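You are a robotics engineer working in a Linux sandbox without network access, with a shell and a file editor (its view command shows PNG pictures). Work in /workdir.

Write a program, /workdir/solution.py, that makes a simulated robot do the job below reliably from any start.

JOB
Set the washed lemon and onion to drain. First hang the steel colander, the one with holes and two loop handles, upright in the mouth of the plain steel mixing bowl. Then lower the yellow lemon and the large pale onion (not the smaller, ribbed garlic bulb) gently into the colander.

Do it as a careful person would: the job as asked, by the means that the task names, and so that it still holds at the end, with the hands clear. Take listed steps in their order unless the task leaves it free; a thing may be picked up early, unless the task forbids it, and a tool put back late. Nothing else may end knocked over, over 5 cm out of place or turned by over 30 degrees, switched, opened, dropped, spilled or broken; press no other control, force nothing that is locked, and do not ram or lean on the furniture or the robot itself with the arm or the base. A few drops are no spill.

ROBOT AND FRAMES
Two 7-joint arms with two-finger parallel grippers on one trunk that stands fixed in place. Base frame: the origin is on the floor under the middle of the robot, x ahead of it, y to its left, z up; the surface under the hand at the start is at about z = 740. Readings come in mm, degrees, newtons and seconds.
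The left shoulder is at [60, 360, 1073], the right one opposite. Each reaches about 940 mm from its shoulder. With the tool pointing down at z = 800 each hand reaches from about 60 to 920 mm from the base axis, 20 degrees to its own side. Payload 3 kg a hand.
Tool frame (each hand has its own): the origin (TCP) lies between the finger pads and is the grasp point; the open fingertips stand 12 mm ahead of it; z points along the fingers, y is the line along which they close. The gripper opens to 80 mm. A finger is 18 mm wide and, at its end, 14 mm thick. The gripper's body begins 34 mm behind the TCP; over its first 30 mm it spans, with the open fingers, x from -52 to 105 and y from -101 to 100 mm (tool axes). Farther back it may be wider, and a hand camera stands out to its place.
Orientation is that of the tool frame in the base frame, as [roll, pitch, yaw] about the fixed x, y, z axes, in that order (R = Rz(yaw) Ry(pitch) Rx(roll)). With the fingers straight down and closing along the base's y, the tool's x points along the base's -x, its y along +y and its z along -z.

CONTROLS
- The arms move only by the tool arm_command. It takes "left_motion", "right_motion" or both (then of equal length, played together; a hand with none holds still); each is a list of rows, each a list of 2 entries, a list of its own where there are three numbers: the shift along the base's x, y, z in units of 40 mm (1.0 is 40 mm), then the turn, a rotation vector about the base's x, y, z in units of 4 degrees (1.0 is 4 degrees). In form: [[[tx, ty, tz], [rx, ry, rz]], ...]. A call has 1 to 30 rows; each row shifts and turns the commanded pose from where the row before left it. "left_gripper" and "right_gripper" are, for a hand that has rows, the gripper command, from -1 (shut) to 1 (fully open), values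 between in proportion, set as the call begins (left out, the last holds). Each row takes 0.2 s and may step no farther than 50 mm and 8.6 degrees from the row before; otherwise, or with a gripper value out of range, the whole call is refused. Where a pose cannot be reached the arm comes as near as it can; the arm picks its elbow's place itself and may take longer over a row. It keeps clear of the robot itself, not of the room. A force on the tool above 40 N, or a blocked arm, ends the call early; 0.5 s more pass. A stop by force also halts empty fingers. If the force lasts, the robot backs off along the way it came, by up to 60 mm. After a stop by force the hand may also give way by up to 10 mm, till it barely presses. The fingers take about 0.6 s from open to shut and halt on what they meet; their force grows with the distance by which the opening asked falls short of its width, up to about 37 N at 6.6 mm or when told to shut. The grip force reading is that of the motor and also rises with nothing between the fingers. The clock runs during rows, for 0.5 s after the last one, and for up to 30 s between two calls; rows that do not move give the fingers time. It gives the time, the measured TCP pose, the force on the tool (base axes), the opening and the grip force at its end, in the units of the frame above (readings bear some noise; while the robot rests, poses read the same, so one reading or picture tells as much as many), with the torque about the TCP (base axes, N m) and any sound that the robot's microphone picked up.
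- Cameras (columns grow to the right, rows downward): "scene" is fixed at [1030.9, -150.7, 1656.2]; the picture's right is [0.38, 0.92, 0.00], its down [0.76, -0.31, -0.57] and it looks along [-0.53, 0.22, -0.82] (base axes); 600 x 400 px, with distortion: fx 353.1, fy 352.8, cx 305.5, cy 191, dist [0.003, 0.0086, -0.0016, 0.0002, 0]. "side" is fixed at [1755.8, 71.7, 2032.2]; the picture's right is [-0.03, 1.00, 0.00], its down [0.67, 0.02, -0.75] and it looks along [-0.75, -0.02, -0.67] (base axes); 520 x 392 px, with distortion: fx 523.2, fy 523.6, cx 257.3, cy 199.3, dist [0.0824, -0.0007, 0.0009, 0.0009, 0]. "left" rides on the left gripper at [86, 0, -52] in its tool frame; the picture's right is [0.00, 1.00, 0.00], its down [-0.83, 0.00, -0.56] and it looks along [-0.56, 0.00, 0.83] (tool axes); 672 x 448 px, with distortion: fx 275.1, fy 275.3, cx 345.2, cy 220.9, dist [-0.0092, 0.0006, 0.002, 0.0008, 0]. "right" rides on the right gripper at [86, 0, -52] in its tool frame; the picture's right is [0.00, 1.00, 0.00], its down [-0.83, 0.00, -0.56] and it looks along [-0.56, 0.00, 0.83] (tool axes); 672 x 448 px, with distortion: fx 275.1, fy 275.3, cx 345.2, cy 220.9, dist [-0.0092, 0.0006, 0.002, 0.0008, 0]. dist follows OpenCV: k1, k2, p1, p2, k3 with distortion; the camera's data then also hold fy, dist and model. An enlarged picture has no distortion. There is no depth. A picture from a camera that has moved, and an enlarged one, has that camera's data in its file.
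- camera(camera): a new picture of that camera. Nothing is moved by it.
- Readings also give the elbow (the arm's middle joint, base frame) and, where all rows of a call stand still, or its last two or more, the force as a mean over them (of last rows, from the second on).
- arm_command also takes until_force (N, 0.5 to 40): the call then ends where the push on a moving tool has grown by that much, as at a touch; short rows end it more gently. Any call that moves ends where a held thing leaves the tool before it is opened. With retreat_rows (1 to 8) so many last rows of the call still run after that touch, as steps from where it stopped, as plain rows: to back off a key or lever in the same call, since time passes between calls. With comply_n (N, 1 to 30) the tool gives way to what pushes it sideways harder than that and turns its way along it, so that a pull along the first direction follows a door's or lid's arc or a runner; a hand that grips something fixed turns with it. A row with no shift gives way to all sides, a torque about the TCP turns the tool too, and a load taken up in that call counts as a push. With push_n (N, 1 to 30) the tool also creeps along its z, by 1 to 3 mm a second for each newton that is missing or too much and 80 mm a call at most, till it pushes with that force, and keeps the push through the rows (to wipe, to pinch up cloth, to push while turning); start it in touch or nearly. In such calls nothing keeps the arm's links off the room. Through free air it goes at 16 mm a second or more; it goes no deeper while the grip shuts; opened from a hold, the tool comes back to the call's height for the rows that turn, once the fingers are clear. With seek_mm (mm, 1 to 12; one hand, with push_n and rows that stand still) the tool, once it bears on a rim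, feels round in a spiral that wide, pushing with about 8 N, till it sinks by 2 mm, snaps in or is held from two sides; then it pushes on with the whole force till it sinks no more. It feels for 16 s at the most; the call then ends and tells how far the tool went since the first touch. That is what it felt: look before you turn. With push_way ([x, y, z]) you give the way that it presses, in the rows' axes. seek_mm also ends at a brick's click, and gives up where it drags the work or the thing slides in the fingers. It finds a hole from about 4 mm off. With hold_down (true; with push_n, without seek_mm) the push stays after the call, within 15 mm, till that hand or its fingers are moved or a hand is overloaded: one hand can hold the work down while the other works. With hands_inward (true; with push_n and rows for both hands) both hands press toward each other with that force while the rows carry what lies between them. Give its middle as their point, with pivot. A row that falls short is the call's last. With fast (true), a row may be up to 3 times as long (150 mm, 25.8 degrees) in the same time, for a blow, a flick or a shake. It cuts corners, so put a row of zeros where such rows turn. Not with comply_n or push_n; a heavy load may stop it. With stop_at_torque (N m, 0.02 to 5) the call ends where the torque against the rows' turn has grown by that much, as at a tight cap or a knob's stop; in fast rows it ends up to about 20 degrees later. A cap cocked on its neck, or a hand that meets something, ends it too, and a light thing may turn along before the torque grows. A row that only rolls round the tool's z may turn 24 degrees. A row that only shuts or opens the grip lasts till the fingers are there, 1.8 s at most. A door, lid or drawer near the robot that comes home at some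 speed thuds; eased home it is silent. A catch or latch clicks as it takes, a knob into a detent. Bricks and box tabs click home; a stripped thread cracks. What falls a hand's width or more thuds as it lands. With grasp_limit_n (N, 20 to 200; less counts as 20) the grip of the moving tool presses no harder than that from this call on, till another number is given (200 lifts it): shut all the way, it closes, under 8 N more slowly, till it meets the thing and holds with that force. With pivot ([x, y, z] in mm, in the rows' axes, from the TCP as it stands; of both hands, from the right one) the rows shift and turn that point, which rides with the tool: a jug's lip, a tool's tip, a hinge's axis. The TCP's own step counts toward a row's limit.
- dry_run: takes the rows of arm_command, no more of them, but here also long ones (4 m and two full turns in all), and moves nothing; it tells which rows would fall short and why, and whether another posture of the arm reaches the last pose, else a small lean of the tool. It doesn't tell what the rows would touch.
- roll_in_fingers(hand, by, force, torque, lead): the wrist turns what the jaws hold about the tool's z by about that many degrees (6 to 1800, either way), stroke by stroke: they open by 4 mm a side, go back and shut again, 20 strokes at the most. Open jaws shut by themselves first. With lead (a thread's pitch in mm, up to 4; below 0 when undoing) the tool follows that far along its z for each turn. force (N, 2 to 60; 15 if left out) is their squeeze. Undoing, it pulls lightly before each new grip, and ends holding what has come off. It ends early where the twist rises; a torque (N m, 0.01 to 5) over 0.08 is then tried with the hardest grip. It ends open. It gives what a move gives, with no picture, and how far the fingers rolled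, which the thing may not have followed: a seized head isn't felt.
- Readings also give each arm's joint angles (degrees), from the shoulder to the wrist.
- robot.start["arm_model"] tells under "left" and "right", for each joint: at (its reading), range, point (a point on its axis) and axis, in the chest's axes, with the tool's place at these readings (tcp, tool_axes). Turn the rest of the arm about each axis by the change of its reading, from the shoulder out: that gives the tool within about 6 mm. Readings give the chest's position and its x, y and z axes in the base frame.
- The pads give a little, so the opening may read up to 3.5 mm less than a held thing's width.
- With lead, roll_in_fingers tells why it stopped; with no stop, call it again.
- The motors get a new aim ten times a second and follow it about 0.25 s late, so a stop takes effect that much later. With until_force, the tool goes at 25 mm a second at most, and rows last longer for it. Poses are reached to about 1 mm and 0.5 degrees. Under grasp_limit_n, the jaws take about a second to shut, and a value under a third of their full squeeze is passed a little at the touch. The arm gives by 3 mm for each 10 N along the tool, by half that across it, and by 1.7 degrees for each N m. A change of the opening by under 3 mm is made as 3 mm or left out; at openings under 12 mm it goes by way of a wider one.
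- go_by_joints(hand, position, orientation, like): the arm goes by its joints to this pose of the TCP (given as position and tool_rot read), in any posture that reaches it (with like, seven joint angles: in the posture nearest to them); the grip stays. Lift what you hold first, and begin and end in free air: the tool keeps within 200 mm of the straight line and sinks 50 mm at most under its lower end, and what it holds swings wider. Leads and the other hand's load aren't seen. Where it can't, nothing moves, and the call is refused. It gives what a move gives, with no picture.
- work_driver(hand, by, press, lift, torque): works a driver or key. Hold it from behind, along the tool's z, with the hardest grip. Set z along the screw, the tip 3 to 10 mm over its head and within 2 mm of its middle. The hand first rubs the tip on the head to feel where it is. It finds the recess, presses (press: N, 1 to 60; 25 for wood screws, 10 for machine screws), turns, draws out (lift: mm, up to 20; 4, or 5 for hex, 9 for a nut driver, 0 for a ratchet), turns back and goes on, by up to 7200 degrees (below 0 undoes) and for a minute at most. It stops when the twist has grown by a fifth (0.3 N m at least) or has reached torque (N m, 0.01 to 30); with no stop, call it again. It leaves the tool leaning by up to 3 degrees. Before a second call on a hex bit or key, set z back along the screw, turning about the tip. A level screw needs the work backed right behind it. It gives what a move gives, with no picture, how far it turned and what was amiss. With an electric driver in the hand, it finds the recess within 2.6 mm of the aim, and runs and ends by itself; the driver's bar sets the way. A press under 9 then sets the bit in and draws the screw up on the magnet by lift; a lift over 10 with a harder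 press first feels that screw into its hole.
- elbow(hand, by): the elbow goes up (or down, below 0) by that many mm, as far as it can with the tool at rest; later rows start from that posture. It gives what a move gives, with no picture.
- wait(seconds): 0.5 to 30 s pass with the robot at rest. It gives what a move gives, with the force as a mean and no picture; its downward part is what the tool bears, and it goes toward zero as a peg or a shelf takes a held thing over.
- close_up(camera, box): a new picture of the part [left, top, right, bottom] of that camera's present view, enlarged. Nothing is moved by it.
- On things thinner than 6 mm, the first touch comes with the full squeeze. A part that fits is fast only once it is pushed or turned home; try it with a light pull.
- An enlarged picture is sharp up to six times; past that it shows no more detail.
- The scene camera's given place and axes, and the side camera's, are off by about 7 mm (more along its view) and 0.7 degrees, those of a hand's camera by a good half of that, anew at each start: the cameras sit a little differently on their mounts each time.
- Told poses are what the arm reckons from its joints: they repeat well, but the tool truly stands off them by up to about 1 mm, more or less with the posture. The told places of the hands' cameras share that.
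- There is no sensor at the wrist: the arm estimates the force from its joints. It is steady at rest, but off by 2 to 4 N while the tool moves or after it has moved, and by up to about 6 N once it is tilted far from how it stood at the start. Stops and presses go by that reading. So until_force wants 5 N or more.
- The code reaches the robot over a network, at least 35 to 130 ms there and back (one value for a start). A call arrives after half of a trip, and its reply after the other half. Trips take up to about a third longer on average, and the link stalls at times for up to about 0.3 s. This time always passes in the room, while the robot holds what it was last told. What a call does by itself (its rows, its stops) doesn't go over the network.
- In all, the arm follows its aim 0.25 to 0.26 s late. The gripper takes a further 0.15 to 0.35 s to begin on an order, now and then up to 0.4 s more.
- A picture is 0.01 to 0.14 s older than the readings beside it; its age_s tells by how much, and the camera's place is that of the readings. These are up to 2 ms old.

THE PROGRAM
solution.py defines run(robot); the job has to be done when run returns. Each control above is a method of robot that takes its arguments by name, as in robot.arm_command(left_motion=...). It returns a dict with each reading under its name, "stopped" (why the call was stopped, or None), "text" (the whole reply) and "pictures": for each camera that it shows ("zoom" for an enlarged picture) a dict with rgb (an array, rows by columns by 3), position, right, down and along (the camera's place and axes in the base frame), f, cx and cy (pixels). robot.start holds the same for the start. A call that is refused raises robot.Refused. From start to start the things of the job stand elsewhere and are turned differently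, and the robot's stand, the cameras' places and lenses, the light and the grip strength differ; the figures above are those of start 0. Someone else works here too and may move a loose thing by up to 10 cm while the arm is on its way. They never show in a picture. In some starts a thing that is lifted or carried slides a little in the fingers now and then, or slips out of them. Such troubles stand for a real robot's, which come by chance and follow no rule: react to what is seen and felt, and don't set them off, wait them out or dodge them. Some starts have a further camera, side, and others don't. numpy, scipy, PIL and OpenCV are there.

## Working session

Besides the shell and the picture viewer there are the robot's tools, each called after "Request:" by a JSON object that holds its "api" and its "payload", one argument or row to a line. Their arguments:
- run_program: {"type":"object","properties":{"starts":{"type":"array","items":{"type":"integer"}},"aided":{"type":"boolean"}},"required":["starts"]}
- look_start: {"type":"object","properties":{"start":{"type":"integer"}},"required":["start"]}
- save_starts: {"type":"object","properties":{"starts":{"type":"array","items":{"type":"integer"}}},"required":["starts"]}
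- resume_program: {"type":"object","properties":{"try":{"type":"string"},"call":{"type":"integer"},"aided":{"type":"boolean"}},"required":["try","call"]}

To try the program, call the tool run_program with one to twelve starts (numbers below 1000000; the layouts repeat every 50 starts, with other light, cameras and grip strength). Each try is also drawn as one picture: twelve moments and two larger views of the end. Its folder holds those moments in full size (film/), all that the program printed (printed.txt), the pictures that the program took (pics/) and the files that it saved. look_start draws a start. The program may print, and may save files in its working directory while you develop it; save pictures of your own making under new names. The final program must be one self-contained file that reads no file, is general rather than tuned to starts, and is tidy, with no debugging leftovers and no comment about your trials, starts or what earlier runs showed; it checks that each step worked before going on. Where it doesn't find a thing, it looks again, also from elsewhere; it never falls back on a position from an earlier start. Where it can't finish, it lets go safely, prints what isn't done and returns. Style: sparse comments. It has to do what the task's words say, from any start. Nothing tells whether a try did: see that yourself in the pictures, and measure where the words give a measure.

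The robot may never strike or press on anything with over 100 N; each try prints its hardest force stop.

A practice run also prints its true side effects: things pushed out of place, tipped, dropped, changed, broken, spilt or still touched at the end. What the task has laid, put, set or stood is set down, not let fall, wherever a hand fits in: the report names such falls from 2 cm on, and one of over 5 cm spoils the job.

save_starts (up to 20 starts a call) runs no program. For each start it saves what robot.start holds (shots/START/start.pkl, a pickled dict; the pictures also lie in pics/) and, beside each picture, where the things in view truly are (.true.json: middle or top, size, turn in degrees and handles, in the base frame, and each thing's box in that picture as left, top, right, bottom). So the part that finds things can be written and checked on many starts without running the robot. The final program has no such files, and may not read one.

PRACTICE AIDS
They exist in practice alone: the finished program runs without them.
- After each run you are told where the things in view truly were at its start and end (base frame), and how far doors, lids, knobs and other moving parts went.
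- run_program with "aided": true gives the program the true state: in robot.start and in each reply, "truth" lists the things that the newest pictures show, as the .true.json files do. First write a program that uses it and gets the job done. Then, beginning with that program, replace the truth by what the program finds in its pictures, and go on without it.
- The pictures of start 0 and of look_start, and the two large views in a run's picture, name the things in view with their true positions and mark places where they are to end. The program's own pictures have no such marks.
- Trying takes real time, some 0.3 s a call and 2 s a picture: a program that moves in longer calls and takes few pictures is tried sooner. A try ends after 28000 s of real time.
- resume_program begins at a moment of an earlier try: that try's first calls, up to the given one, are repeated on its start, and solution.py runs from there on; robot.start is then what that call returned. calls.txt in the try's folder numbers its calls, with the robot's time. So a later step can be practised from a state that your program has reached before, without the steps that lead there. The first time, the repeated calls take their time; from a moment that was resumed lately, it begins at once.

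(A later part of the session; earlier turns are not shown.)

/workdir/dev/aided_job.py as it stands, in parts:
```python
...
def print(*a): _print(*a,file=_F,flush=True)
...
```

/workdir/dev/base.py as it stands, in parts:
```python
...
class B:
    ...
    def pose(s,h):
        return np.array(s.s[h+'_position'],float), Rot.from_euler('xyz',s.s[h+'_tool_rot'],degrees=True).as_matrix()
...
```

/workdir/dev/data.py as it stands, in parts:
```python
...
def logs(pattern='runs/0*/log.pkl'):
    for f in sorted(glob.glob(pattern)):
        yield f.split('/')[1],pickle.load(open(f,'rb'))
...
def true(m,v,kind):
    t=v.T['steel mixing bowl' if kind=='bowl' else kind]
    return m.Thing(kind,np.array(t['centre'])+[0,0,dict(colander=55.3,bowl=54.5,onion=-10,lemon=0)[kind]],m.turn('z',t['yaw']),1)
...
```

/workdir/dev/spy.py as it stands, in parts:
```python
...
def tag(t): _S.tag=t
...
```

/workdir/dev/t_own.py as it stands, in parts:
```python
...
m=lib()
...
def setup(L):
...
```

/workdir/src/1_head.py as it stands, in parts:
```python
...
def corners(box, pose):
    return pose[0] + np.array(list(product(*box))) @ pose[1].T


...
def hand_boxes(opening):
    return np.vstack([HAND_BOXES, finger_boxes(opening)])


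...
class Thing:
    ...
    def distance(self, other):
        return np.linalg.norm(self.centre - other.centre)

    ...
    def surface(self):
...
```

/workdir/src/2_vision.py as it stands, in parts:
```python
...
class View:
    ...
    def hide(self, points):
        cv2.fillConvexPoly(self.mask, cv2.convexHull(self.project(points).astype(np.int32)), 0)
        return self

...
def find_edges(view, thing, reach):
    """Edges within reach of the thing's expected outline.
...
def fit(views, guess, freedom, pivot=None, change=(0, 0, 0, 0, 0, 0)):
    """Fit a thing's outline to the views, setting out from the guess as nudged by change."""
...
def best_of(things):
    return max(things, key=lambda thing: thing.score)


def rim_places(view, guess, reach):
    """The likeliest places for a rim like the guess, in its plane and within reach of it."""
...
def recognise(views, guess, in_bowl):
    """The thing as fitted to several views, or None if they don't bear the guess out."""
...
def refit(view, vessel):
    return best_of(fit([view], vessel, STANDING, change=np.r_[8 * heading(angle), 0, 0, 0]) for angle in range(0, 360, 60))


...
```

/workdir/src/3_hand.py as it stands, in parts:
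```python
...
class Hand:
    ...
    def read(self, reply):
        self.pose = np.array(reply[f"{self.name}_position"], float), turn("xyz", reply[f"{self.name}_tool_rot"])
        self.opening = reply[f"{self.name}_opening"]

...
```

```bash
cd /workdir && cat src/5_*.py; cat dev/spy.py
```

```text
def reachable(hand, plans, way_in):
    """The first of the best few plans whose pose the hand can reach along way_in(pose), or None."""
    return next((plan for plan in plans[:25] if hand.reaches(*way_in(plan.pose))), None)


class Job:
    """The two hands and what they know.

    seen holds each thing as it was last seen, inside the fruit in the colander, and failed the grips not to try again.
    bowl_place is where the bowl stood before a falling colander could knock it.
    """

    def __init__(self, robot):
        self.hands = Hand(robot, "left"), Hand(robot, "right")
        self.seen, self.inside, self.failed = {}, [], []
        self.todo = ["colander", *FRUITS]
        self.bowl_place = None

    def other(self, hand):
        return self.hands[hand is self.hands[0]]

    def in_bowl(self, thing):
        return thing.kind == "colander" and flat(thing.centre - self.seen["bowl"].centre) < 130

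    def look_from(self, hand, poses):
        self.other(hand).park()
        pose = next((pose for pose in poses if hand.reaches(pose)), None)
        return hand.look() if pose and hand.travel(pose, opening=80) else None

    def look_down(self, hand, centre, back, yaw):
        """A view from over centre and at least back nearer to the shoulder, with the wrist turned inward by yaw."""
        outward = bearing(centre - hand.shoulder)
        eyes = [centre + 330 * UP - distance * heading(outward) for distance in range(back, back + 300, 50)]
        return self.look_from(hand, [camera_pose(eye, centre, outward - yaw * hand.side) for eye in eyes])

    def search(self):
        """Views of the table from one lookout after another, each with the place it looks at."""
        for (eye, target), hand in product(LOOKOUTS, self.hands):
            eye, target = np.array([eye, target]) * [1, hand.side, 1] + TABLE * UP
            view = self.look_from(hand, [camera_pose(eye, target, 0)])
            if view:
                yield view, target

    def survey(self):
        things = [thing for view, target in islice(self.search(), 2) for kind in HEIGHTS
                  for thing in sightings(view, standing(kind, target), 400)]
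        self.seen = {thing.kind: thing for thing in sorted(things, key=lambda thing: thing.score)}

    def leads(self, kind):
        if kind in self.seen:
            yield from [self.seen[kind]] * 2
        for view, target in self.search():
            yield from sightings(view, standing(kind, target), 400)

    def examine(self, lead):
        """Note the thing near the lead as two views from above show it. Gives those views, or None if it isn't there."""
        hand = min(self.hands, key=lambda hand: flat(hand.shoulder - lead.centre))
        above = self.look_down(hand, lead.centre, 0, 15)
        guess = above and likeliest(above, lead, 130)
        aslant = guess and self.look_down(hand, guess.centre, 130, -45)
        if not aslant:
            return None
        views = [above, aslant]
        in_bowl = self.in_bowl(guess)
        if not hand.camera.calibrated and not in_bowl and guess.kind in LIPS and is_steel(above, guess):
            views += filter(None, [self.look_down(hand, guess.centre, 0, 85)])
            calibrate(views, guess)
        thing = recognise(views, guess, in_bowl)
        if thing:
            self.seen[thing.kind] = thing
        return thing and views

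    def locate(self, kind):
        """Find a thing and look at it closely. Gives the views."""
        for lead in self.leads(kind):
            views = self.examine(lead)
            if views:
                return views
        raise Unfinished(f"the {kind} is nowhere to be seen")

    def check(self):
        """Look at the colander and note what is still to do."""
        views = self.locate("colander")
        colander, bowl = self.seen["colander"], self.seen["bowl"]
        in_bowl = self.in_bowl(colander)
        hangs = in_bowl and abs(colander.centre[2] - bowl.centre[2] - NESTED_RISE) < 6 and colander.tilt < MOST_TILT
        if hangs:
            self.seen["bowl"] = standing("bowl", colander.centre)
        self.inside = fruit_in(views, colander) if in_bowl else []
        self.todo = ["colander"] * (not hangs) + [kind for kind in FRUITS if kind not in {f.kind for f in self.inside}]
        return views

    def plan_grips(self, thing, views):
        """For each hand, its grips on the thing that haven't failed before."""
        if thing.kind == "colander":
            plans = [plan_pinches(hand, thing, self.seen["bowl"]) for hand in self.hands]
        else:
            neighbours = [fruit for kind in self.todo if kind != thing.kind
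                          for fruit in sightings(views[0], standing(kind, thing.centre), 220)]
            solid = np.vstack([each.surface() for each in [self.seen["bowl"], self.seen["colander"], *neighbours]])
            plans = [plan_grasps(hand, thing, solid, find_clutter(views, thing)) for hand in self.hands]
        return {hand: [plan for plan in own if not any(alike(plan.pose, pose, 25, 20) for pose in self.failed)]
                for hand, own in zip(self.hands, plans)}

    def approach(self, hand, thing, pose, opening):
        """Close in on a grip, with another look at each stage. Gives the thing in the tool frame, or None if it's off."""
        planned, stages = thing, STAGES[thing.kind]
        freedom = LYING if thing.kind in FRUITS else STANDING
        if not hand.travel(backed(pose, stages[0]), opening=opening):
            return None
        for distance, nearer in zip(stages, stages[1:]):
            found = fit([hand.look()], thing, freedom)
            if found.score < 0.5 or found.distance(planned) > 9:
                return None
            pose, thing = shifted(pose, found.centre - thing.centre), replace(thing, centre=found.centre)
            if not hand.move(backed(pose, distance), backed(pose, nearer), step=5, until_force=7):
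                return None
        found = fit([hand.look()], thing, freedom)
        return thing.carried(pose, ORIGIN) if found.score > 0.25 and found.distance(thing) < 9 else None

    def pick_up(self, thing, views):
        """Take a thing that the views have just shown. Gives the hand that holds it, or None."""
        plans, distance = self.plan_grips(thing, views), STAGES[thing.kind][0]
        for hand in sorted(filter(plans.get, plans), key=lambda hand: (not hand.camera.calibrated, plans[hand][0])):
            self.other(hand).park()
            plan = reachable(hand, plans[hand], lambda pose: (hand.aloft(backed(pose, distance)), backed(pose, distance), pose))
            if plan:
                break
        else:
            raise Unfinished(f"there is no safe grip on the {thing.kind}")
        held = self.approach(hand, thing, plan.pose, plan.opening)
        if held and hand.take(held):
            away = (thing.centre - self.seen["bowl"].centre) * [1, 1, 0]
            away = unit(away) * max(0.0, 185 - flat(away)) if thing.kind in FRUITS else 0
            hand.move(shifted(hand.aim, 12 * UP), shifted(hand.aim, 60 * UP + away), step=8)
            return hand
        self.failed.append(plan.pose)
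        hand.move(backed(plan.pose, distance), step=15)
        return None

    def watch(self, hand, vessel):
        """A view of the vessel from the hand that doesn't carry, with the carrying one masked out."""
        watcher, target = self.other(hand), vessel.centre + 25 * UP
        poses = [camera_pose(target + 335 * UP - distance * heading(-yaw * watcher.side), target, -yaw * watcher.side)
                 for distance, yaw in product((420, 350), (100, 80, 60))]
        if not watcher.is_at(poses[0]):
            pose = next((pose for pose in poses if watcher.reaches(pose)), watcher.aim)
            watcher.travel(pose)
        view = watcher.look()
        for box in np.vstack([hand_boxes(hand.opening), [WRIST_BOX]]):
            view.hide(corners(box, hand.pose))
        return view

    def unchanged(self, hand, kind, high):
        """Whether the load and the vessel of that kind are seen where they were taken to be. Notes any change."""
        steady = abs(hand.opening - hand.taken_width) < 0.7
        if high and steady and in_place(hand.look().hide(hand.load().surface()), self.seen[kind]):
            return True
        side, own = self.watch(hand, self.seen[kind]), hand.look()
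        load = slid(own if hand.held.kind in FRUITS else side, hand.load(), hand.pose)
        if load:
            hand.held = load.carried(hand.pose, ORIGIN)
        shift = drift(own.hide(hand.load().surface()), side.hide(hand.load().surface()), self.seen[kind], high)
        if shift is None:
            return False
        for thing in (self.seen[kind], *self.inside):
            thing.centre = thing.centre + shift
        return not load and not shift.any()

    def draw_bowl_back(self, hand):
        """Slide a knocked bowl back by the colander that the hand holds in it. Tells whether there was need."""
        bowl, place, begin = self.seen["bowl"], self.bowl_place, hand.pose[0]
        self.bowl_place = None
        if place is None or flat(place - bowl.centre) < 35:
            return False
        way = (place - bowl.centre) * [1, 1, 0]
        lag = 30 * unit(way)
        hand.move(shifted(hand.aim, way + lag), step=4, until_force=15)
        self.seen["bowl"] = standing("bowl", bowl.centre + hand.pose[0] - begin - lag)
        hand.move(shifted(hand.pose, 40 * UP - lag), step=5)
        return True

    def lower(self, hand, kind, plan, slack):
        """Bring the load down into the vessel of that kind. Tells whether it ends within slack of the plan's height."""
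        pose = plan.pose
        if not (hand.travel(hand.aloft(pose)) and self.unchanged(hand, kind, high=True)
                and hand.move(shifted(pose, 30 * UP), step=5, until_force=8) and self.unchanged(hand, kind, high=False)):
            return False
        hand.move(shifted(pose, -plan.depth * UP), step=2, until_force=5)
        return hand.holds() and hand.pose[0][2] - pose[0][2] < slack

    def deliver(self, hand):
        """Lower the load into its vessel and let go; if that fails, put it back."""
        kind = "bowl" if hand.held.kind == "colander" else "colander"
        for attempt in range(TRIES):
            if not hand.holds():
                break
            plans = (plan_hangs(hand, hand.held, hand.aim, self.seen[kind]) if kind == "bowl"
                     else plan_releases(hand, self.seen[kind], self.inside))
            plan = reachable(hand, plans, lambda pose: (hand.aloft(pose), pose))
            if not plan:
                break
            if self.lower(hand, kind, plan, 8 + 3 * attempt) and not (kind == "bowl" and self.draw_bowl_back(hand)):
                self.seen[hand.held.kind] = hand.load()
                hand.release()
                return
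            hand.grip(0)
        dropped = not hand.holds()
        if dropped:
            print(f"The {hand.held.kind} slipped out of the fingers.")
        load = hand.load() if dropped else hand.load(hand.taken_at)
        self.seen[load.kind] = standing(load.kind, load.centre)
        hand.put_back()
        if kind == "bowl":
            if dropped and self.bowl_place is None:
                self.bowl_place = self.seen["bowl"].centre
            self.examine(self.seen["bowl"])

    def work(self):
        self.survey()
        self.locate("bowl")
        tries = dict.fromkeys(self.todo, 0)
        views = self.check()
        while self.todo:
            kind = self.todo[0]
            tries[kind] += 1
            if tries[kind] > TRIES:
                raise Unfinished(f"{TRIES} tries at the {kind} failed")
            if kind in FRUITS:
                views = self.locate(kind)
            carrier = self.pick_up(self.seen[kind], views)
            if carrier:
                self.deliver(carrier)
            if carrier or kind == "colander":
                views = self.check()

    def clear_hands(self):
        for hand in sorted(self.hands, key=lambda hand: hand.held is None):
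            if hand.held:
                hand.put_back()
            hand.park()


def run(robot):
    job = Job(robot)
    try:
        job.work()
        print("The colander hangs in the bowl, with the lemon and the onion in it.")
    except (Unfinished, robot.Refused) as trouble:
        print(f"Not done: placing the {', the '.join(job.todo)}, because {trouble}.")
    finally:
        job.clear_hands()


# ---------------- development only ----------------
import pickle, time, traceback
np.set_printoptions(precision=1,suppress=True,linewidth=200)
_F=open('dev.txt','w'); _S=None
def log(*a): print(f"{_S.last.get('clock',0):6.1f}",*a,file=_F,flush=True)
NAMES=dict(colander='colander',bowl='steel mixing bowl',lemon='lemon',onion='onion')
EMU={}
ONLY_HANG=False
class Spy:
    slip=None
    def __init__(s,robot):
        s.r=robot; s.start=robot.start; s.Refused=robot.Refused; s.T={}; s.log=[]; s.tag='start'; s.last={}; s.take(robot.start); s.n=0
    def take(s,o):
        s.last.update({k:v for k,v in o.items() if k not in('pictures','truth','text')})
        for t in o.get('truth',[]): s.T[t['name']]=t
        for c,p in o.get('pictures',{}).items():
            if c in('left','right'): s.log.append(dict(tag=s.tag,cam=c,pic=p,read=dict(s.last),truth=o.get('truth')))
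    def __getattr__(s,n):
        def f(**k):
            if n=='arm_command' and s.slip and s.slip[0].held:
                h,when=s.slip; key=h.name+'_motion'; rows=k.get(key); left=(when-s.last['clock'])/0.2
                if left<len(rows or k.get('left_motion') or k.get('right_motion'))+2:
                    s.slip=None; still=[[[0,0,0],[0,0,0]]]; i=int(np.clip(left,0,len(rows or [0])))
                    if rows and i: s.r.arm_command(**{**k,key:rows[:i]})
                    wide=14 if h.held.kind=='colander' else min(80,h.opening+7)
                    o=s.r.arm_command(**{key:((rows or [])[i:i+4]+still*6)[:6],h.name+'_gripper':wide/40-1})
                    o=s.r.arm_command(**{key:still*5,h.name+'_gripper':-1}); s.take(o); s.n+=3
                    log('  EMULATED SLIP',h.held.kind,o[h.name+'_position'],o[h.name+'_opening'])
                    if rows: o['stopped']='emulated'; return o
            o=getattr(s.r,n)(**k); s.take(o); s.n+=1
            if n=='arm_command':
                h='left' if 'left_motion' in k else 'right'
                if o['stopped']: log('  STOP',s.n,h,o[h+'_position'],o[h+'_opening'],o['stopped'][:110])
                extra={a:b for a,b in o.items() if 'sound' in a or 'heard' in a or 'micro' in a}
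                if extra: log('  SOUND',extra)
            if n=='dry_run' and 'fall short' in o['text']: log('  DRY',o['text'][:160].replace('\n',' '))
            return o
        return f
def show(t):
    if t is None: return 'None'
    s=f"{t.kind} {t.centre} s{t.score:.2f} tilt{t.tilt:.1f} yaw{bearing(t.frame[:,0]):.0f}"
    T=_S.T.get(NAMES[t.kind])
    if T: s+=f" | err {t.centre-np.array(T['centre'])-[0,0,dict(colander=55.3,bowl=54.5,onion=-10,lemon=0)[t.kind]]} yaw{wrap(bearing(t.frame[:,0])-T['yaw'],180):.0f} T{T.get('tilt')}"
    return s
def hook(owner,name,before=None,after=None):
    g=globals(); f=g[name] if owner is None else getattr(owner,name)
    def w(*a,**k):
        if before: before(*a,**k)
        t=time.process_time(); r=f(*a,**k)
        if after: after(r,time.process_time()-t,*a,**k)
        return r
    if owner is None: g[name]=w
    else: setattr(owner,name,w)
def sp(h,p): y,l,o=h.split(p); return f'yaw{y:.0f} lean{l[:2]}'
def tag(t): _S.tag=t
def truth(): return ' '.join(f"{k[:3]}{_S.T[n]['centre']}t{_S.T[n].get('tilt')}" for k,n in NAMES.items() if n in _S.T)
hook(Job,'survey',lambda j:tag('survey'),lambda r,t,j:[log('survey',show(x)) for x in j.seen.values()])
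hook(Job,'examine',lambda j,l:(tag('ex_'+l.kind),log('examine',l.kind,l.centre,'pic',len(_S.log))),lambda r,t,j,l:log('  ->',show(r and j.seen[l.kind]),f'{t:.1f}s'))
hook(None,'in_place',None,lambda r,t,v,x:log('in_place',r,f'{t:.1f}s'))
hook(Job,'draw_bowl_back',None,lambda r,t,j,h:r and log('DRAWN',j.seen['bowl'].centre,h.pose[0]))
hook(None,'calibrate',None,lambda r,t,v,g:log('  calib',v[0].camera.calibrated,spin_of(v[0].camera.twist),v[0].camera.mount-CAMERA_MOUNT))
hook(None,'has_holes',None,lambda r,t,view,vessel:_S.tag.startswith('ex') and log('  holes',r,round(float((lambda s:np.std(s-blur(s,3)))(np.log(sample(view.grey,view.project(plane_grid(vessel.place(-92*UP),vessel.frame,20,1.0)))))),4)))
def _ck(r,t,j):
    log('check',j.todo,truth()); [log('  inside',show(f)) for f in j.inside]
    if ONLY_HANG and 'colander' not in j.todo: j.todo=[]
hook(Job,'check',None,_ck)
def _ap(j,h,t,p,o):
    tag('app_'+t.kind); log('approach',h.name,t.kind,p[0],sp(h,p),'pic',len(_S.log)); _S.verbose=True
def _ap2(r,t,*a): _S.verbose=False; log('  ->',r and r.centre)
hook(Job,'approach',_ap,_ap2)
Spy.verbose=False
hook(None,'fit',None,lambda r,t,*a,**k:_S.verbose and log('    fit',show(r)))
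def _tk(r,t,h,th):
    log('take',r,h.opening,'call',_S.n,'force',_S.last[h.name+'_finger_force']); tag('carry_'+th.kind)
    if r and th.kind in EMU: _S.slip=(h,_S.last['clock']+np.random.default_rng().uniform(*EMU.pop(th.kind)))
hook(Hand,'take',None,_tk)
def _un(j,h,k,high): tag('rev_'+h.held.kind); log('review',h.name,h.pose[0],h.opening,'pic',len(_S.log),'load',show(h.load()))
def _un2(r,t,*a,**k): _S.verbose=False; log('  ->',r)
hook(Job,'unchanged',_un,_un2)
hook(None,'slid',None,lambda r,t,*a:r and log('  SLID',show(r)))
hook(None,'drift',None,lambda r,t,o,s,v,c:(r is None or r.any()) and log('  DRIFT',r,'was',show(v)))
def _pl(r,t,h,*a): log('plans',len(r),f'{t:.1f}s',r and f'{h.name} c{r[0].cost:.0f} {r[0].pose[0]} {sp(h,r[0].pose)}')
for n in('plan_pinches','plan_grasps','plan_releases'): hook(None,n,None,_pl)
def _rel(h):
    log('release',h.name,h.pose[0],h.opening,h.held and h.load().centre,'call',_S.n)
    if _S.T: tag('release'); h.look(); log('  truth',truth())
hook(Hand,'release',_rel)
hook(Hand,'put_back',lambda h:log('PUT BACK',h.holds()))
hook(Hand,'move',None,lambda r,t,h,*p,**k:r or log('  move failed',h.name,h.pose[0],'goal',p[-1][0],np.linalg.norm(spin_of(h.pose[1]@p[-1][1].T)).round(1)))
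_run=run
def run(robot):
    global _S
    _S=Spy(robot)
    try: _run(_S)
    except BaseException: log(traceback.format_exc()); raise
    finally:
        log('END',_S.n,'calls',len(_S.log),'pics',truth()); pickle.dump(_S.log,open('log.pkl','wb'))
```

```bash
cd /workdir && ls runs | tail -15; sed -n 1,200p runs/025_start63/dev.txt | cut -c1-200 | grep -n -A45 "take True" | sed -n 1,140p; cat dev/t_drift.py dev/t_own.py dev/t_rev.py
```

```text
024_start59
024_start60
024_start61
025_start62
025_start63
025_start64
025_start65
025_start66
025_start67
025_start68
025_start69
025_start70
025_start71
025_start72
025_start73
31:  74.7 take True 2.7 call 47 force 42.8
32-  83.4 review left [ 566.9 -164.3  996.1] 2.7 pic 17 load colander [ 481.4 -213.  1003.5] s1.00 tilt2.4 yaw120 | err [-3.6  2.   2.2] yaw-0 T3
33-  83.4 in_place True 0.2s
34-  83.4   -> True
35-  89.2 review left [ 566.2 -166.   896.2] 2.7 pic 18 load colander [ 481.2 -215.5  903.4] s1.00 tilt2.5 yaw120 | err [-2.8  0.5  2.1] yaw0 T3
36-  93.6   -> True
37-  97.9 release left [ 565.9 -165.7  865.5] 2.7 [ 480.9 -215.2  872.7] call 58
38-  97.9   truth col[484.0, -216.0, 816.0]t3 bow[481.0, -215.0, 795.0]t0 lem[556.0, 6.0, 768.0]t0 oni[816.0, -188.0, 779.0]t0
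39- 101.8 examine colander [ 480.9 -215.2  872.7] pic 21
40- 115.4   holes True 0.0581
41- 115.4   -> colander [ 476.9 -216.1  863. ] s1.00 tilt5.0 yaw120 | err [-4.1 -1.1 -0.3] yaw-0 T4 1.1s
42- 115.4 check ['lemon', 'onion'] col[481.0, -215.0, 808.0]t4 bow[481.0, -215.0, 795.0]t0 lem[556.0, 6.0, 768.0]t0 oni[816.0, -188.0, 779.0]t0
43- 115.4 examine lemon [550.4  13.2 768.2] pic 23
44- 126.3   -> lemon [555.8   9.8 768. ] s1.00 tilt0.0 yaw-78 | err [-0.2  3.8  0. ] yaw-1 T0 0.3s
45- 126.3 plans 412 0.7s left c0 [555.8   9.8 769. ] yaw-80 lean[ 0. -0.]
46- 126.3 plans 415 0.7s right c2 [555.8   9.8 769. ] yaw100 lean[ 0. -0.]
47- 126.3 approach left lemon [555.8   9.8 769. ] yaw-80 lean[ 0. -0.] pic 25
48- 132.9     fit lemon [555.1  11.4 767.8] s0.78 tilt0.1 yaw-78 | err [-0.9  5.4 -0.2] yaw-1 T0
49- 136.4     fit lemon [555.3  10.5 767.5] s0.81 tilt0.2 yaw-77 | err [-0.7  4.5 -0.5] yaw0 T0
50- 139.5     fit lemon [556.2   7.2 767.5] s1.00 tilt0.1 yaw-78 | err [ 0.2  1.2 -0.5] yaw-1 T0
51- 139.5   -> [0. 0. 1.]
52: 142.5 take True 54.6 call 83 force 17.1
53- 145.5 plans 10 0.2s left c814 [ 451.5 -229.1  808. ] yaw-42 lean[-6.  14.1]
54- 150.4 review left [ 451.5 -231.2  939.6] 54.6 pic 28 load lemon [ 451.3 -231.3  938.6] s1.00 tilt15.7 yaw-41 | err [-2.7  1.7 -1.4] yaw-1 T15
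55- 150.4 in_place True 0.1s
56- 150.4   -> True
57- 155.4 review left [ 451.9 -230.6  836. ] 54.6 pic 29 load lemon [ 451.7 -230.7  835. ] s1.00 tilt15.7 yaw-41 | err [-2.3  1.3 -1. ] yaw-1 T15
58- 159.9   DRIFT [ 15.6 -17.8   0. ] was colander [ 476.9 -216.1  863. ] s1.00 tilt5.0 yaw120 | err [-4.1 -1.1 -0.3] yaw-0 T4
59- 159.9   -> False
60- 162.1 plans 10 0.2s left c815 [ 468.4 -250.4  809.6] yaw-31 lean[-7.8 11.8]
61- 165.2 review left [ 468.4 -252.2  938.7] 54.6 pic 31 load lemon [ 468.2 -252.3  937.7] s1.00 tilt14.3 yaw-29 | err [-2.8  0.7 -1.3] yaw-1 T14
62- 165.2 in_place False 0.2s
63- 166.5   DRIFT [-16.4  16.4  -0. ] was colander [ 492.4 -233.9  863. ] s1.00 tilt5.0 yaw120 | err [ 11.4 -18.9  -0.3] yaw-0 T4
64- 166.5   -> False
65- 168.8 plans 10 0.2s left c813 [ 452.6 -233.9  808.1] yaw-34 lean[-7.7 12.9]
66- 169.8 review left [ 452.7 -234.7  937.5] 54.6 pic 34 load lemon [ 452.5 -234.8  936.5] s1.00 tilt15.1 yaw-33 | err [-2.5  1.2 -1.5] yaw-1 T15
67- 169.8 in_place True 0.1s
68- 169.8   -> True
69- 174.9 review left [ 452.8 -235.1  836. ] 54.6 pic 35 load lemon [ 452.6 -235.2  835. ] s1.00 tilt15.1 yaw-33 | err [-2.4  1.8 -1. ] yaw-1 T15
70- 175.8   DRIFT [ 15.8 -16.3   0. ] was colander [ 476.  -217.6  863. ] s1.00 tilt5.0 yaw120 | err [-5.  -2.6 -0.3] yaw-0 T4
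71- 175.8   -> False
72- 178.0 plans 10 0.2s left c815 [ 485.9 -263.3  808.9] yaw0 lean[-16.5   4. ]
73- 182.8 review left [ 486.1 -263.3  940. ] 54.6 pic 37 load lemon [ 486.  -263.6  939. ] s1.00 tilt16.7 yaw2 | err [-2.  -0.6 -1. ] yaw-1 T16
74- 182.8 in_place False 0.1s
75- 183.9   DRIFT [-15.3  17.2  -0. ] was colander [ 491.8 -233.8  863. ] s1.00 tilt5.0 yaw120 | err [ 10.8 -18.8  -0.3] yaw-0 T4
76- 183.9   -> False
77- 186.2 plans 10 0.2s left c814 [ 461.9 -243.8  809.7] yaw-5 lean[-15.2   9.4]
78- 187.9 review left [ 462.2 -244.1  940.4] 54.6 pic 40 load lemon [ 462.  -244.4  939.4] s1.00 tilt17.6 yaw-5 | err [-3.  -0.4 -1.6] yaw-2 T17
79- 187.9 in_place True 0.1s
80- 187.9   -> True
81- 192.9 review left [ 462.1 -243.8  839.5] 54.6 pic 41 load lemon [ 461.9 -244.1  838.5] s1.00 tilt17.7 yaw-5 | err [-3.1 -0.1 -1.5] yaw-2 T17
82- 193.8   -> True
83- 198.4 release left [ 462.3 -243.9  807.1] 54.6 [ 462.1 -244.2  806.1] call 128
84- 198.4   truth col[481.0, -215.0, 808.0]t4 bow[481.0, -215.0, 795.0]t0 lem[465.0, -244.0, 807.0]t17 oni[816.0, -188.0, 779.0]t0
85- 202.3 examine colander [ 476.5 -216.7  863. ] pic 44
86- 216.1   holes True 0.05
87- 216.1   -> colander [ 476.6 -216.4  863.1] s1.00 tilt4.8 yaw120 | err [-4.4 -1.4 -0.2] yaw-0 T5 1.0s
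88- 216.1 check ['onion'] col[481.0, -215.0, 808.0]t5 bow[481.0, -215.0, 795.0]t0 lem[458.0, -233.0, 797.0]t35 oni[816.0, -188.0, 779.0]t0
89- 216.1   inside lemon [ 455.3 -233.5  802.5] s1.00 tilt0.0 yaw-9 | err [-2.7 -0.5  5.5] yaw-7 T35
90- 216.1 examine onion [ 811.7 -181.8  769. ] pic 46
91- 224.7   -> onion [ 815.1 -187.6  768.9] s1.00 tilt0.0 yaw-0 | err [-0.9  0.4 -0.1] yaw-50 T0 0.3s
92- 224.7 plans 0 0.1s []
93- 224.7 plans 171 0.5s right c25 [ 814.  -184.6  773.5] yaw110 lean[-32.9 -12. ]
94- 224.7 approach right onion [ 814.  -184.6  773.5] yaw110 lean[-32.9 -12. ] pic 48
95- 233.3     fit onion [ 815.5 -187.7  768.9] s1.00 tilt0.0 yaw-0 | err [-0.5  0.3 -0.1] yaw-50 T0
96- 236.9     fit onion [ 815.5 -187.8  768.7] s1.00 tilt0.0 yaw-0 | err [-0.5  0.2 -0.3] yaw-50 T0
97- 240.0     fit onion [ 815.6 -188.2  768.5] s1.00 tilt0.0 yaw0 | err [-0.4 -0.2 -0.5] yaw-50 T0
--
99: 242.2 take True 71.4 call 153 force 25.2
100- 245.2 plans 10 0.4s right c826 [ 489.  -181.2  829.5] yaw105 lean[10.9 -6.5]
101- 250.9 review right [ 489.  -182.1  942.5] 71.4 pic 51 load onion [ 489.6 -181.1  937.1] s1.00 tilt44.7 yaw0 | err [-0.4  5.9  4.1] yaw-38 T45
102- 250.9 in_place True 0.2s
103- 250.9   -> True
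104- 255.9 review right [ 489.4 -181.5  859.3] 71.4 pic 52 load onion [ 490.  -180.5  853.9] s1.00 tilt44.7 yaw0 | err [-1.   5.5  3.9] yaw-38 T44
105- 260.4   -> True
106- 265.1 release right [ 489.6 -181.   827.1] 71.4 [ 490.2 -180.   821.7] call 164
107- 265.1   truth col[481.0, -215.0, 808.0]t5 bow[481.0, -215.0, 795.0]t0 lem[458.0, -233.0, 797.0]t35 oni[491.0, -185.0, 828.0]t44
108- 268.8 examine colander [ 476.6 -216.4  863.1] pic 55
109- 282.1   holes True 0.0488
110- 282.1   -> colander [ 476.9 -216.1  863.1] s1.00 tilt4.7 yaw120 | err [-4.1 -1.1 -0.2] yaw-0 T4 0.9s
111- 282.1 check [] col[481.0, -215.0, 808.0]t4 bow[481.0, -215.0, 795.0]t0 lem[458.0, -233.0, 798.0]t35 oni[481.0, -184.0, 813.0]t43
112- 282.1   inside lemon [ 455.7 -233.4  802.8] s0.99 tilt0.0 yaw171 | err [-2.3 -0.4  4.8] yaw-6 T35
113- 282.1   inside onion [ 483.3 -175.3  803.6] s0.97 tilt0.0 yaw-0 | err [2.3 8.7 0.6] yaw-45 T43
114- 285.7 END 175 calls 57 pics col[481.0, -215.0, 808.0]t4 bow[481.0, -215.0, 795.0]t0 lem[458.0, -233.0, 798.0]t35 oni[481.0, -184.0, 813.0]t43
import sys; sys.path.insert(0,'dev')
from t_own import *
rng=np.random.default_rng(1)
for name,L in logs(sys.argv[1]):
    if name.endswith('start3'): continue
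    C,A=setup(L); nest=None; last=None
    for i,v in enumerate(A):
        if v is None: continue
        if v.tag=='ex_colander' and A[i-1].tag=='ex_colander' and true(m,v,'colander').rise>5: nest=m.recognise([A[i-1],v],m.replace(true(m,v,'colander'),frame=np.eye(3)),True); n0=true(m,v,'colander').centre
        if not v.tag.startswith('rev') or v.pose[0][2]<1050: continue
        own=A[i+1]; k=v.tag[4:]; closely=own.pose[0][2]>930+30*(k=='colander')
        if (k,closely)==last: continue
        last=(k,closely)
        for box in np.vstack([m.hand_boxes(own.read[own.cam+'_opening']),[m.WRIST_BOX]]): v.hide(m.corners(box,own.pose))
        load=true(m,own,k); ves=true(m,own,'bowl') if k=='colander' else m.replace(nest,centre=nest.centre+(true(m,own,'colander').centre-n0)*[1,1,0])
        v.hide(load.surface()); own.hide(load.surface()); out=[]; t=time.time()
        for d in (0,7,15,25,50,100):
            s=d*m.heading(rng.uniform(0,360)); r=m.drift(own,v,m.replace(ves,centre=ves.centre-s),closely)
            out.append(f"{d}:"+('None' if r is None else 'same' if not r.any() else f"{np.linalg.norm(r-s):.0f}"))
        print(name,k,closely,out,f'{(time.time()-t)/6:.1f}s')
import sys; sys.path.insert(0,'dev')
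from data import *
m=lib()
def prep(L):
    T={}
    for e in L:
        T.update({t['name']:t for t in e['truth'] or []}); e['truth']=list(T.values())
def setup(L):
    prep(L); C={}; A=[None]*len(L)
    for cam,kind in(('right','bowl'),('left','colander')):
        c=C[cam]=m.Camera(); V=[]
        for i,e in enumerate(L):
            if e['cam']!=cam or e['tag']=='start': continue
            v=A[i]=mkview(m,e,c)
            if e['tag']=='survey': v.hues
            if e['tag']=='ex_'+kind and len(V)<3:
                V.append(v)
                if len(V)==3:
                    m.calibrate(V,m.likeliest(V[0],true(m,V[0],kind),130)); c.info=f"{c.calibrated} pads {m.find_pads(v) is not None} {m.spin_of(c.twist)} {c.mount-m.CAMERA_MOUNT}"
    return C,A
if __name__=='__main__':
  rng=np.random.default_rng(0)
  for name,L in logs(sys.argv[1]):
    C,A=setup(L); print(name,[c.info for c in C.values()])
    nest=None; last=None
    for i,v in enumerate(A):
        if v is None: continue
        if v.tag=='ex_colander' and A[i-1].tag=='ex_colander' and true(m,v,'colander').rise>5: nest=m.recognise([A[i-1],v],m.replace(true(m,v,'colander'),frame=np.eye(3)),True)
        if not v.tag.startswith('rev') or v.read[v.cam+'_opening']>79 or v.pose[0][2]>1050: continue
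        k=v.tag[4:]; key=(k,v.pose[0][2]>930+30*(k=='colander'))
        if key==last: continue
        last=key
        load=true(m,v,k); ves=true(m,v,'bowl') if k=='colander' else nest
        v.hide(load.surface())
        f=m.fit([v],ves,m.STANDING); sh=m.find_edges(v,f,5)[3]
        bad=[]
        for d in(5,8,12,20,30,50,80):
            for a in range(0,360,45):
                g=m.fit([v],m.replace(ves,centre=ves.centre+d*m.heading(a)),m.STANDING)
                if g.score>0.7 and g.distance(f)>3: bad.append(f"{d}:{g.distance(f):.0f}/{g.score:.2f}")
        print('   ',k,v.pose[0][2],f"share{sh:.2f} s{f.score:.2f}",(f.centre-ves.centre)[:2],bad)
import sys; sys.path.insert(0,'dev')
from data import *
m=lib()
name,L=next(logs(sys.argv[1]))
idx=[int(a) for a in sys.argv[2:]]
save('a',[L[i]['pic']['rgb'] for i in idx],3,[f"{i} {L[i]['tag']} {L[i]['cam']}" for i in idx])
```

```bash
cd /workdir && cat > dev/t_low.py <<'EOF'
import sys; sys.path.insert(0,'dev')
from t_own import *
for name,L in logs(sys.argv[1]):
    C,A=setup(L); nest=None
    for i,v in enumerate(A):
        if v is None: continue
        if v.tag=='ex_colander' and A[i-1].tag=='ex_colander' and true(m,v,'colander').rise>5:
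            nest=m.recognise([A[i-1],v],m.replace(true(m,v,'colander'),frame=np.eye(3)),True); n0=true(m,v,'colander').centre
        if not v.tag.startswith('rev') or v.pose[0][2]<1050 or i+1>=len(A): continue
        own=A[i+1]; k=v.tag[4:]
        if own is None or own.cam==v.cam: continue
        high=own.pose[0][2]>930+30*(k=='colander')
        if k!='colander' and nest is None: continue
        for box in np.vstack([m.hand_boxes(own.read[own.cam+'_opening']),[m.WRIST_BOX]]): v.hide(m.corners(box,own.pose))
        load=true(m,own,k); ves=true(m,own,'bowl') if k=='colander' else m.replace(nest,centre=nest.centre+(true(m,own,'colander').centre-n0)*[1,1,0])
        v.hide(load.surface()); own.hide(load.surface())
        a=m.refit(v,ves); b=m.best_of([m.fit([v],p,m.STANDING) for p in m.rim_places(v,ves,130)] or [a]); p=m.fit([v],ves,m.STANDING); e=m.refit(own,ves)
        f=lambda t:f"{t.distance(ves):3.0f}/{t.score:.2f}"
        print(name,i,k[:3],'high' if high else 'low ','plain',f(p),'refit',f(a),'wide',f(b),'own',f(e),'share %.2f %.2f'%(m.find_edges(v,p,5)[3],m.find_edges(own,e,5)[3]),'cal',int(v.camera.calibrated),int(own.camera.calibrated),flush=True)
EOF
python3 dev/t_low.py 'runs/025*/log.pkl'; python3 dev/t_rev.py runs/025_start63/log.pkl 28 29 30 35 36 41
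```

```text
025_start62 18 col low  plain   4/0.96 refit   4/0.95 wide   4/0.96 own   7/0.92 share 0.46 0.18 cal 1 1
025_start62 28 lem high plain   2/0.98 refit   2/0.98 wide   2/0.98 own   0/1.00 share 0.86 0.62 cal 1 1
025_start62 30 lem low  plain   1/1.00 refit   1/1.00 wide   1/1.00 own   2/0.92 share 0.52 0.20 cal 1 1
025_start62 41 oni low  plain   2/0.95 refit   2/0.95 wide   2/0.95 own   1/1.00 share 0.70 0.26 cal 1 1
025_start63 18 col low  plain   3/0.98 refit   3/0.98 wide   3/0.98 own   0/0.92 share 0.33 0.18 cal 1 1
025_start63 29 lem low  plain   2/0.80 refit   2/0.80 wide  24/0.88 own  11/0.96 share 0.49 0.20 cal 1 1
025_start63 32 lem high plain   1/0.83 refit   1/0.83 wide   1/0.83 own   1/1.00 share 0.75 0.34 cal 1 1
025_start63 35 lem low  plain   1/0.78 refit   1/0.78 wide  23/0.79 own  11/0.83 share 0.48 0.20 cal 1 1
025_start63 38 lem high plain   1/0.86 refit   1/0.86 wide   1/0.86 own   1/1.00 share 0.78 0.30 cal 1 1
025_start63 41 lem low  plain   1/0.86 refit   1/0.86 wide   1/0.86 own   1/1.00 share 0.68 0.20 cal 1 1
025_start63 52 oni low  plain   1/1.00 refit   1/1.00 wide   2/1.00 own  21/0.67 share 0.33 0.16 cal 1 1
025_start64 14 col low  plain   4/0.93 refit   4/0.93 wide   4/0.96 own   7/0.92 share 0.47 0.18 cal 1 1
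025_start64 25 lem low  plain   2/1.00 refit   2/1.00 wide   2/1.00 own   2/0.87 share 0.51 0.18 cal 1 1
025_start64 36 oni low  plain   2/1.00 refit   2/1.00 wide   2/1.00 own   1/0.96 share 0.67 0.19 cal 1 1
025_start65 14 col low  plain   4/0.94 refit   4/0.94 wide   4/0.94 own   6/0.96 share 0.45 0.19 cal 1 1
025_start65 24 lem high plain   2/0.92 refit   2/0.92 wide   2/0.92 own   0/1.00 share 0.74 0.62 cal 1 1
025_start65 26 lem low  plain   2/0.97 refit   2/0.97 wide   2/0.97 own   1/1.00 share 0.50 0.28 cal 1 1
025_start65 28 lem high plain   2/0.90 refit   2/0.91 wide   2/0.90 own   0/1.00 share 0.76 0.62 cal 1 1
025_start65 30 lem low  plain   2/0.97 refit   2/0.97 wide   2/0.97 own   1/1.00 share 0.50 0.21 cal 1 1
025_start65 41 oni low  plain   2/0.87 refit   2/0.87 wide   2/0.87 own   1/1.00 share 0.50 0.27 cal 1 1
025_start66 14 col low  plain   3/0.88 refit   3/0.91 wide   3/0.88 own   6/0.92 share 0.49 0.18 cal 1 1
025_start66 25 lem low  plain   1/1.00 refit   1/1.00 wide   1/1.00 own   1/1.00 share 0.52 0.22 cal 1 1
025_start66 36 oni low  plain   0/1.00 refit   0/1.00 wide   0/1.00 own   1/0.62 share 0.67 0.12 cal 1 1
025_start67 14 col low  plain   4/0.96 refit   4/0.96 wide   4/0.96 own   0/1.00 share 0.47 0.21 cal 1 1
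025_start67 25 lem low  plain   2/1.00 refit   1/1.00 wide   2/1.00 own   1/1.00 share 0.49 0.21 cal 1 1
025_start67 36 oni low  plain   1/0.99 refit   1/0.99 wide   1/0.99 own   2/0.71 share 0.66 0.15 cal 1 1
025_start68 14 col low  plain   5/0.85 refit  10/0.91 wide   9/0.83 own   6/1.00 share 0.45 0.20 cal 1 1
025_start68 25 lem low  plain   3/1.00 refit   3/1.00 wide   3/1.00 own   1/1.00 share 0.52 0.23 cal 1 1
025_start68 36 oni low  plain   3/0.95 refit   3/0.96 wide   3/0.95 own   1/1.00 share 0.46 0.28 cal 1 1
025_start69 14 col low  plain   1/0.98 refit   1/0.98 wide   2/0.98 own   7/0.96 share 0.45 0.20 cal 1 1
025_start69 25 lem low  plain   2/1.00 refit   2/1.00 wide   2/1.00 own   2/1.00 share 0.53 0.21 cal 1 1
025_start69 36 oni low  plain   2/1.00 refit   2/1.00 wide   2/1.00 own   1/1.00 share 0.54 0.28 cal 1 1
025_start70 14 col low  plain   2/0.84 refit   1/0.83 wide   1/0.81 own   7/0.96 share 0.46 0.20 cal 1 1
025_start70 25 lem low  plain  15/0.48 refit   2/1.00 wide  21/0.69 own   1/1.00 share 0.56 0.23 cal 1 1
025_start70 36 oni low  plain   3/0.84 refit   3/0.84 wide   3/0.81 own   0/1.00 share 0.62 0.26 cal 1 1
025_start71 18 col low  plain   4/0.94 refit   4/0.93 wide   4/0.93 own   7/0.96 share 0.45 0.19 cal 1 1
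025_start71 29 lem low  plain   1/1.00 refit   1/1.00 wide   1/1.00 own   1/1.00 share 0.50 0.29 cal 1 1
025_start71 40 oni low  plain  12/0.51 refit   2/1.00 wide  24/0.75 own   1/1.00 share 0.57 0.31 cal 1 1
025_start72 14 col low  plain   3/1.00 refit   3/1.00 wide   3/1.00 own   6/0.96 share 0.43 0.19 cal 1 1
025_start72 25 lem low  plain   0/1.00 refit   0/1.00 wide   0/1.00 own   2/0.92 share 0.53 0.18 cal 1 1
025_start72 36 oni low  plain   1/0.98 refit   0/0.98 wide   1/0.98 own  10/1.00 share 0.48 0.20 cal 1 1
025_start73 14 col low  plain   3/1.00 refit   3/1.00 wide   3/1.00 own   6/0.92 share 0.45 0.18 cal 1 1
025_start73 25 lem low  plain   2/1.00 refit   2/1.00 wide   2/1.00 own   1/1.00 share 0.51 0.23 cal 1 1
025_start73 36 oni low  plain   2/0.94 refit   2/0.94 wide   2/0.94 own   2/1.00 share 0.53 0.27 cal 1 1
```

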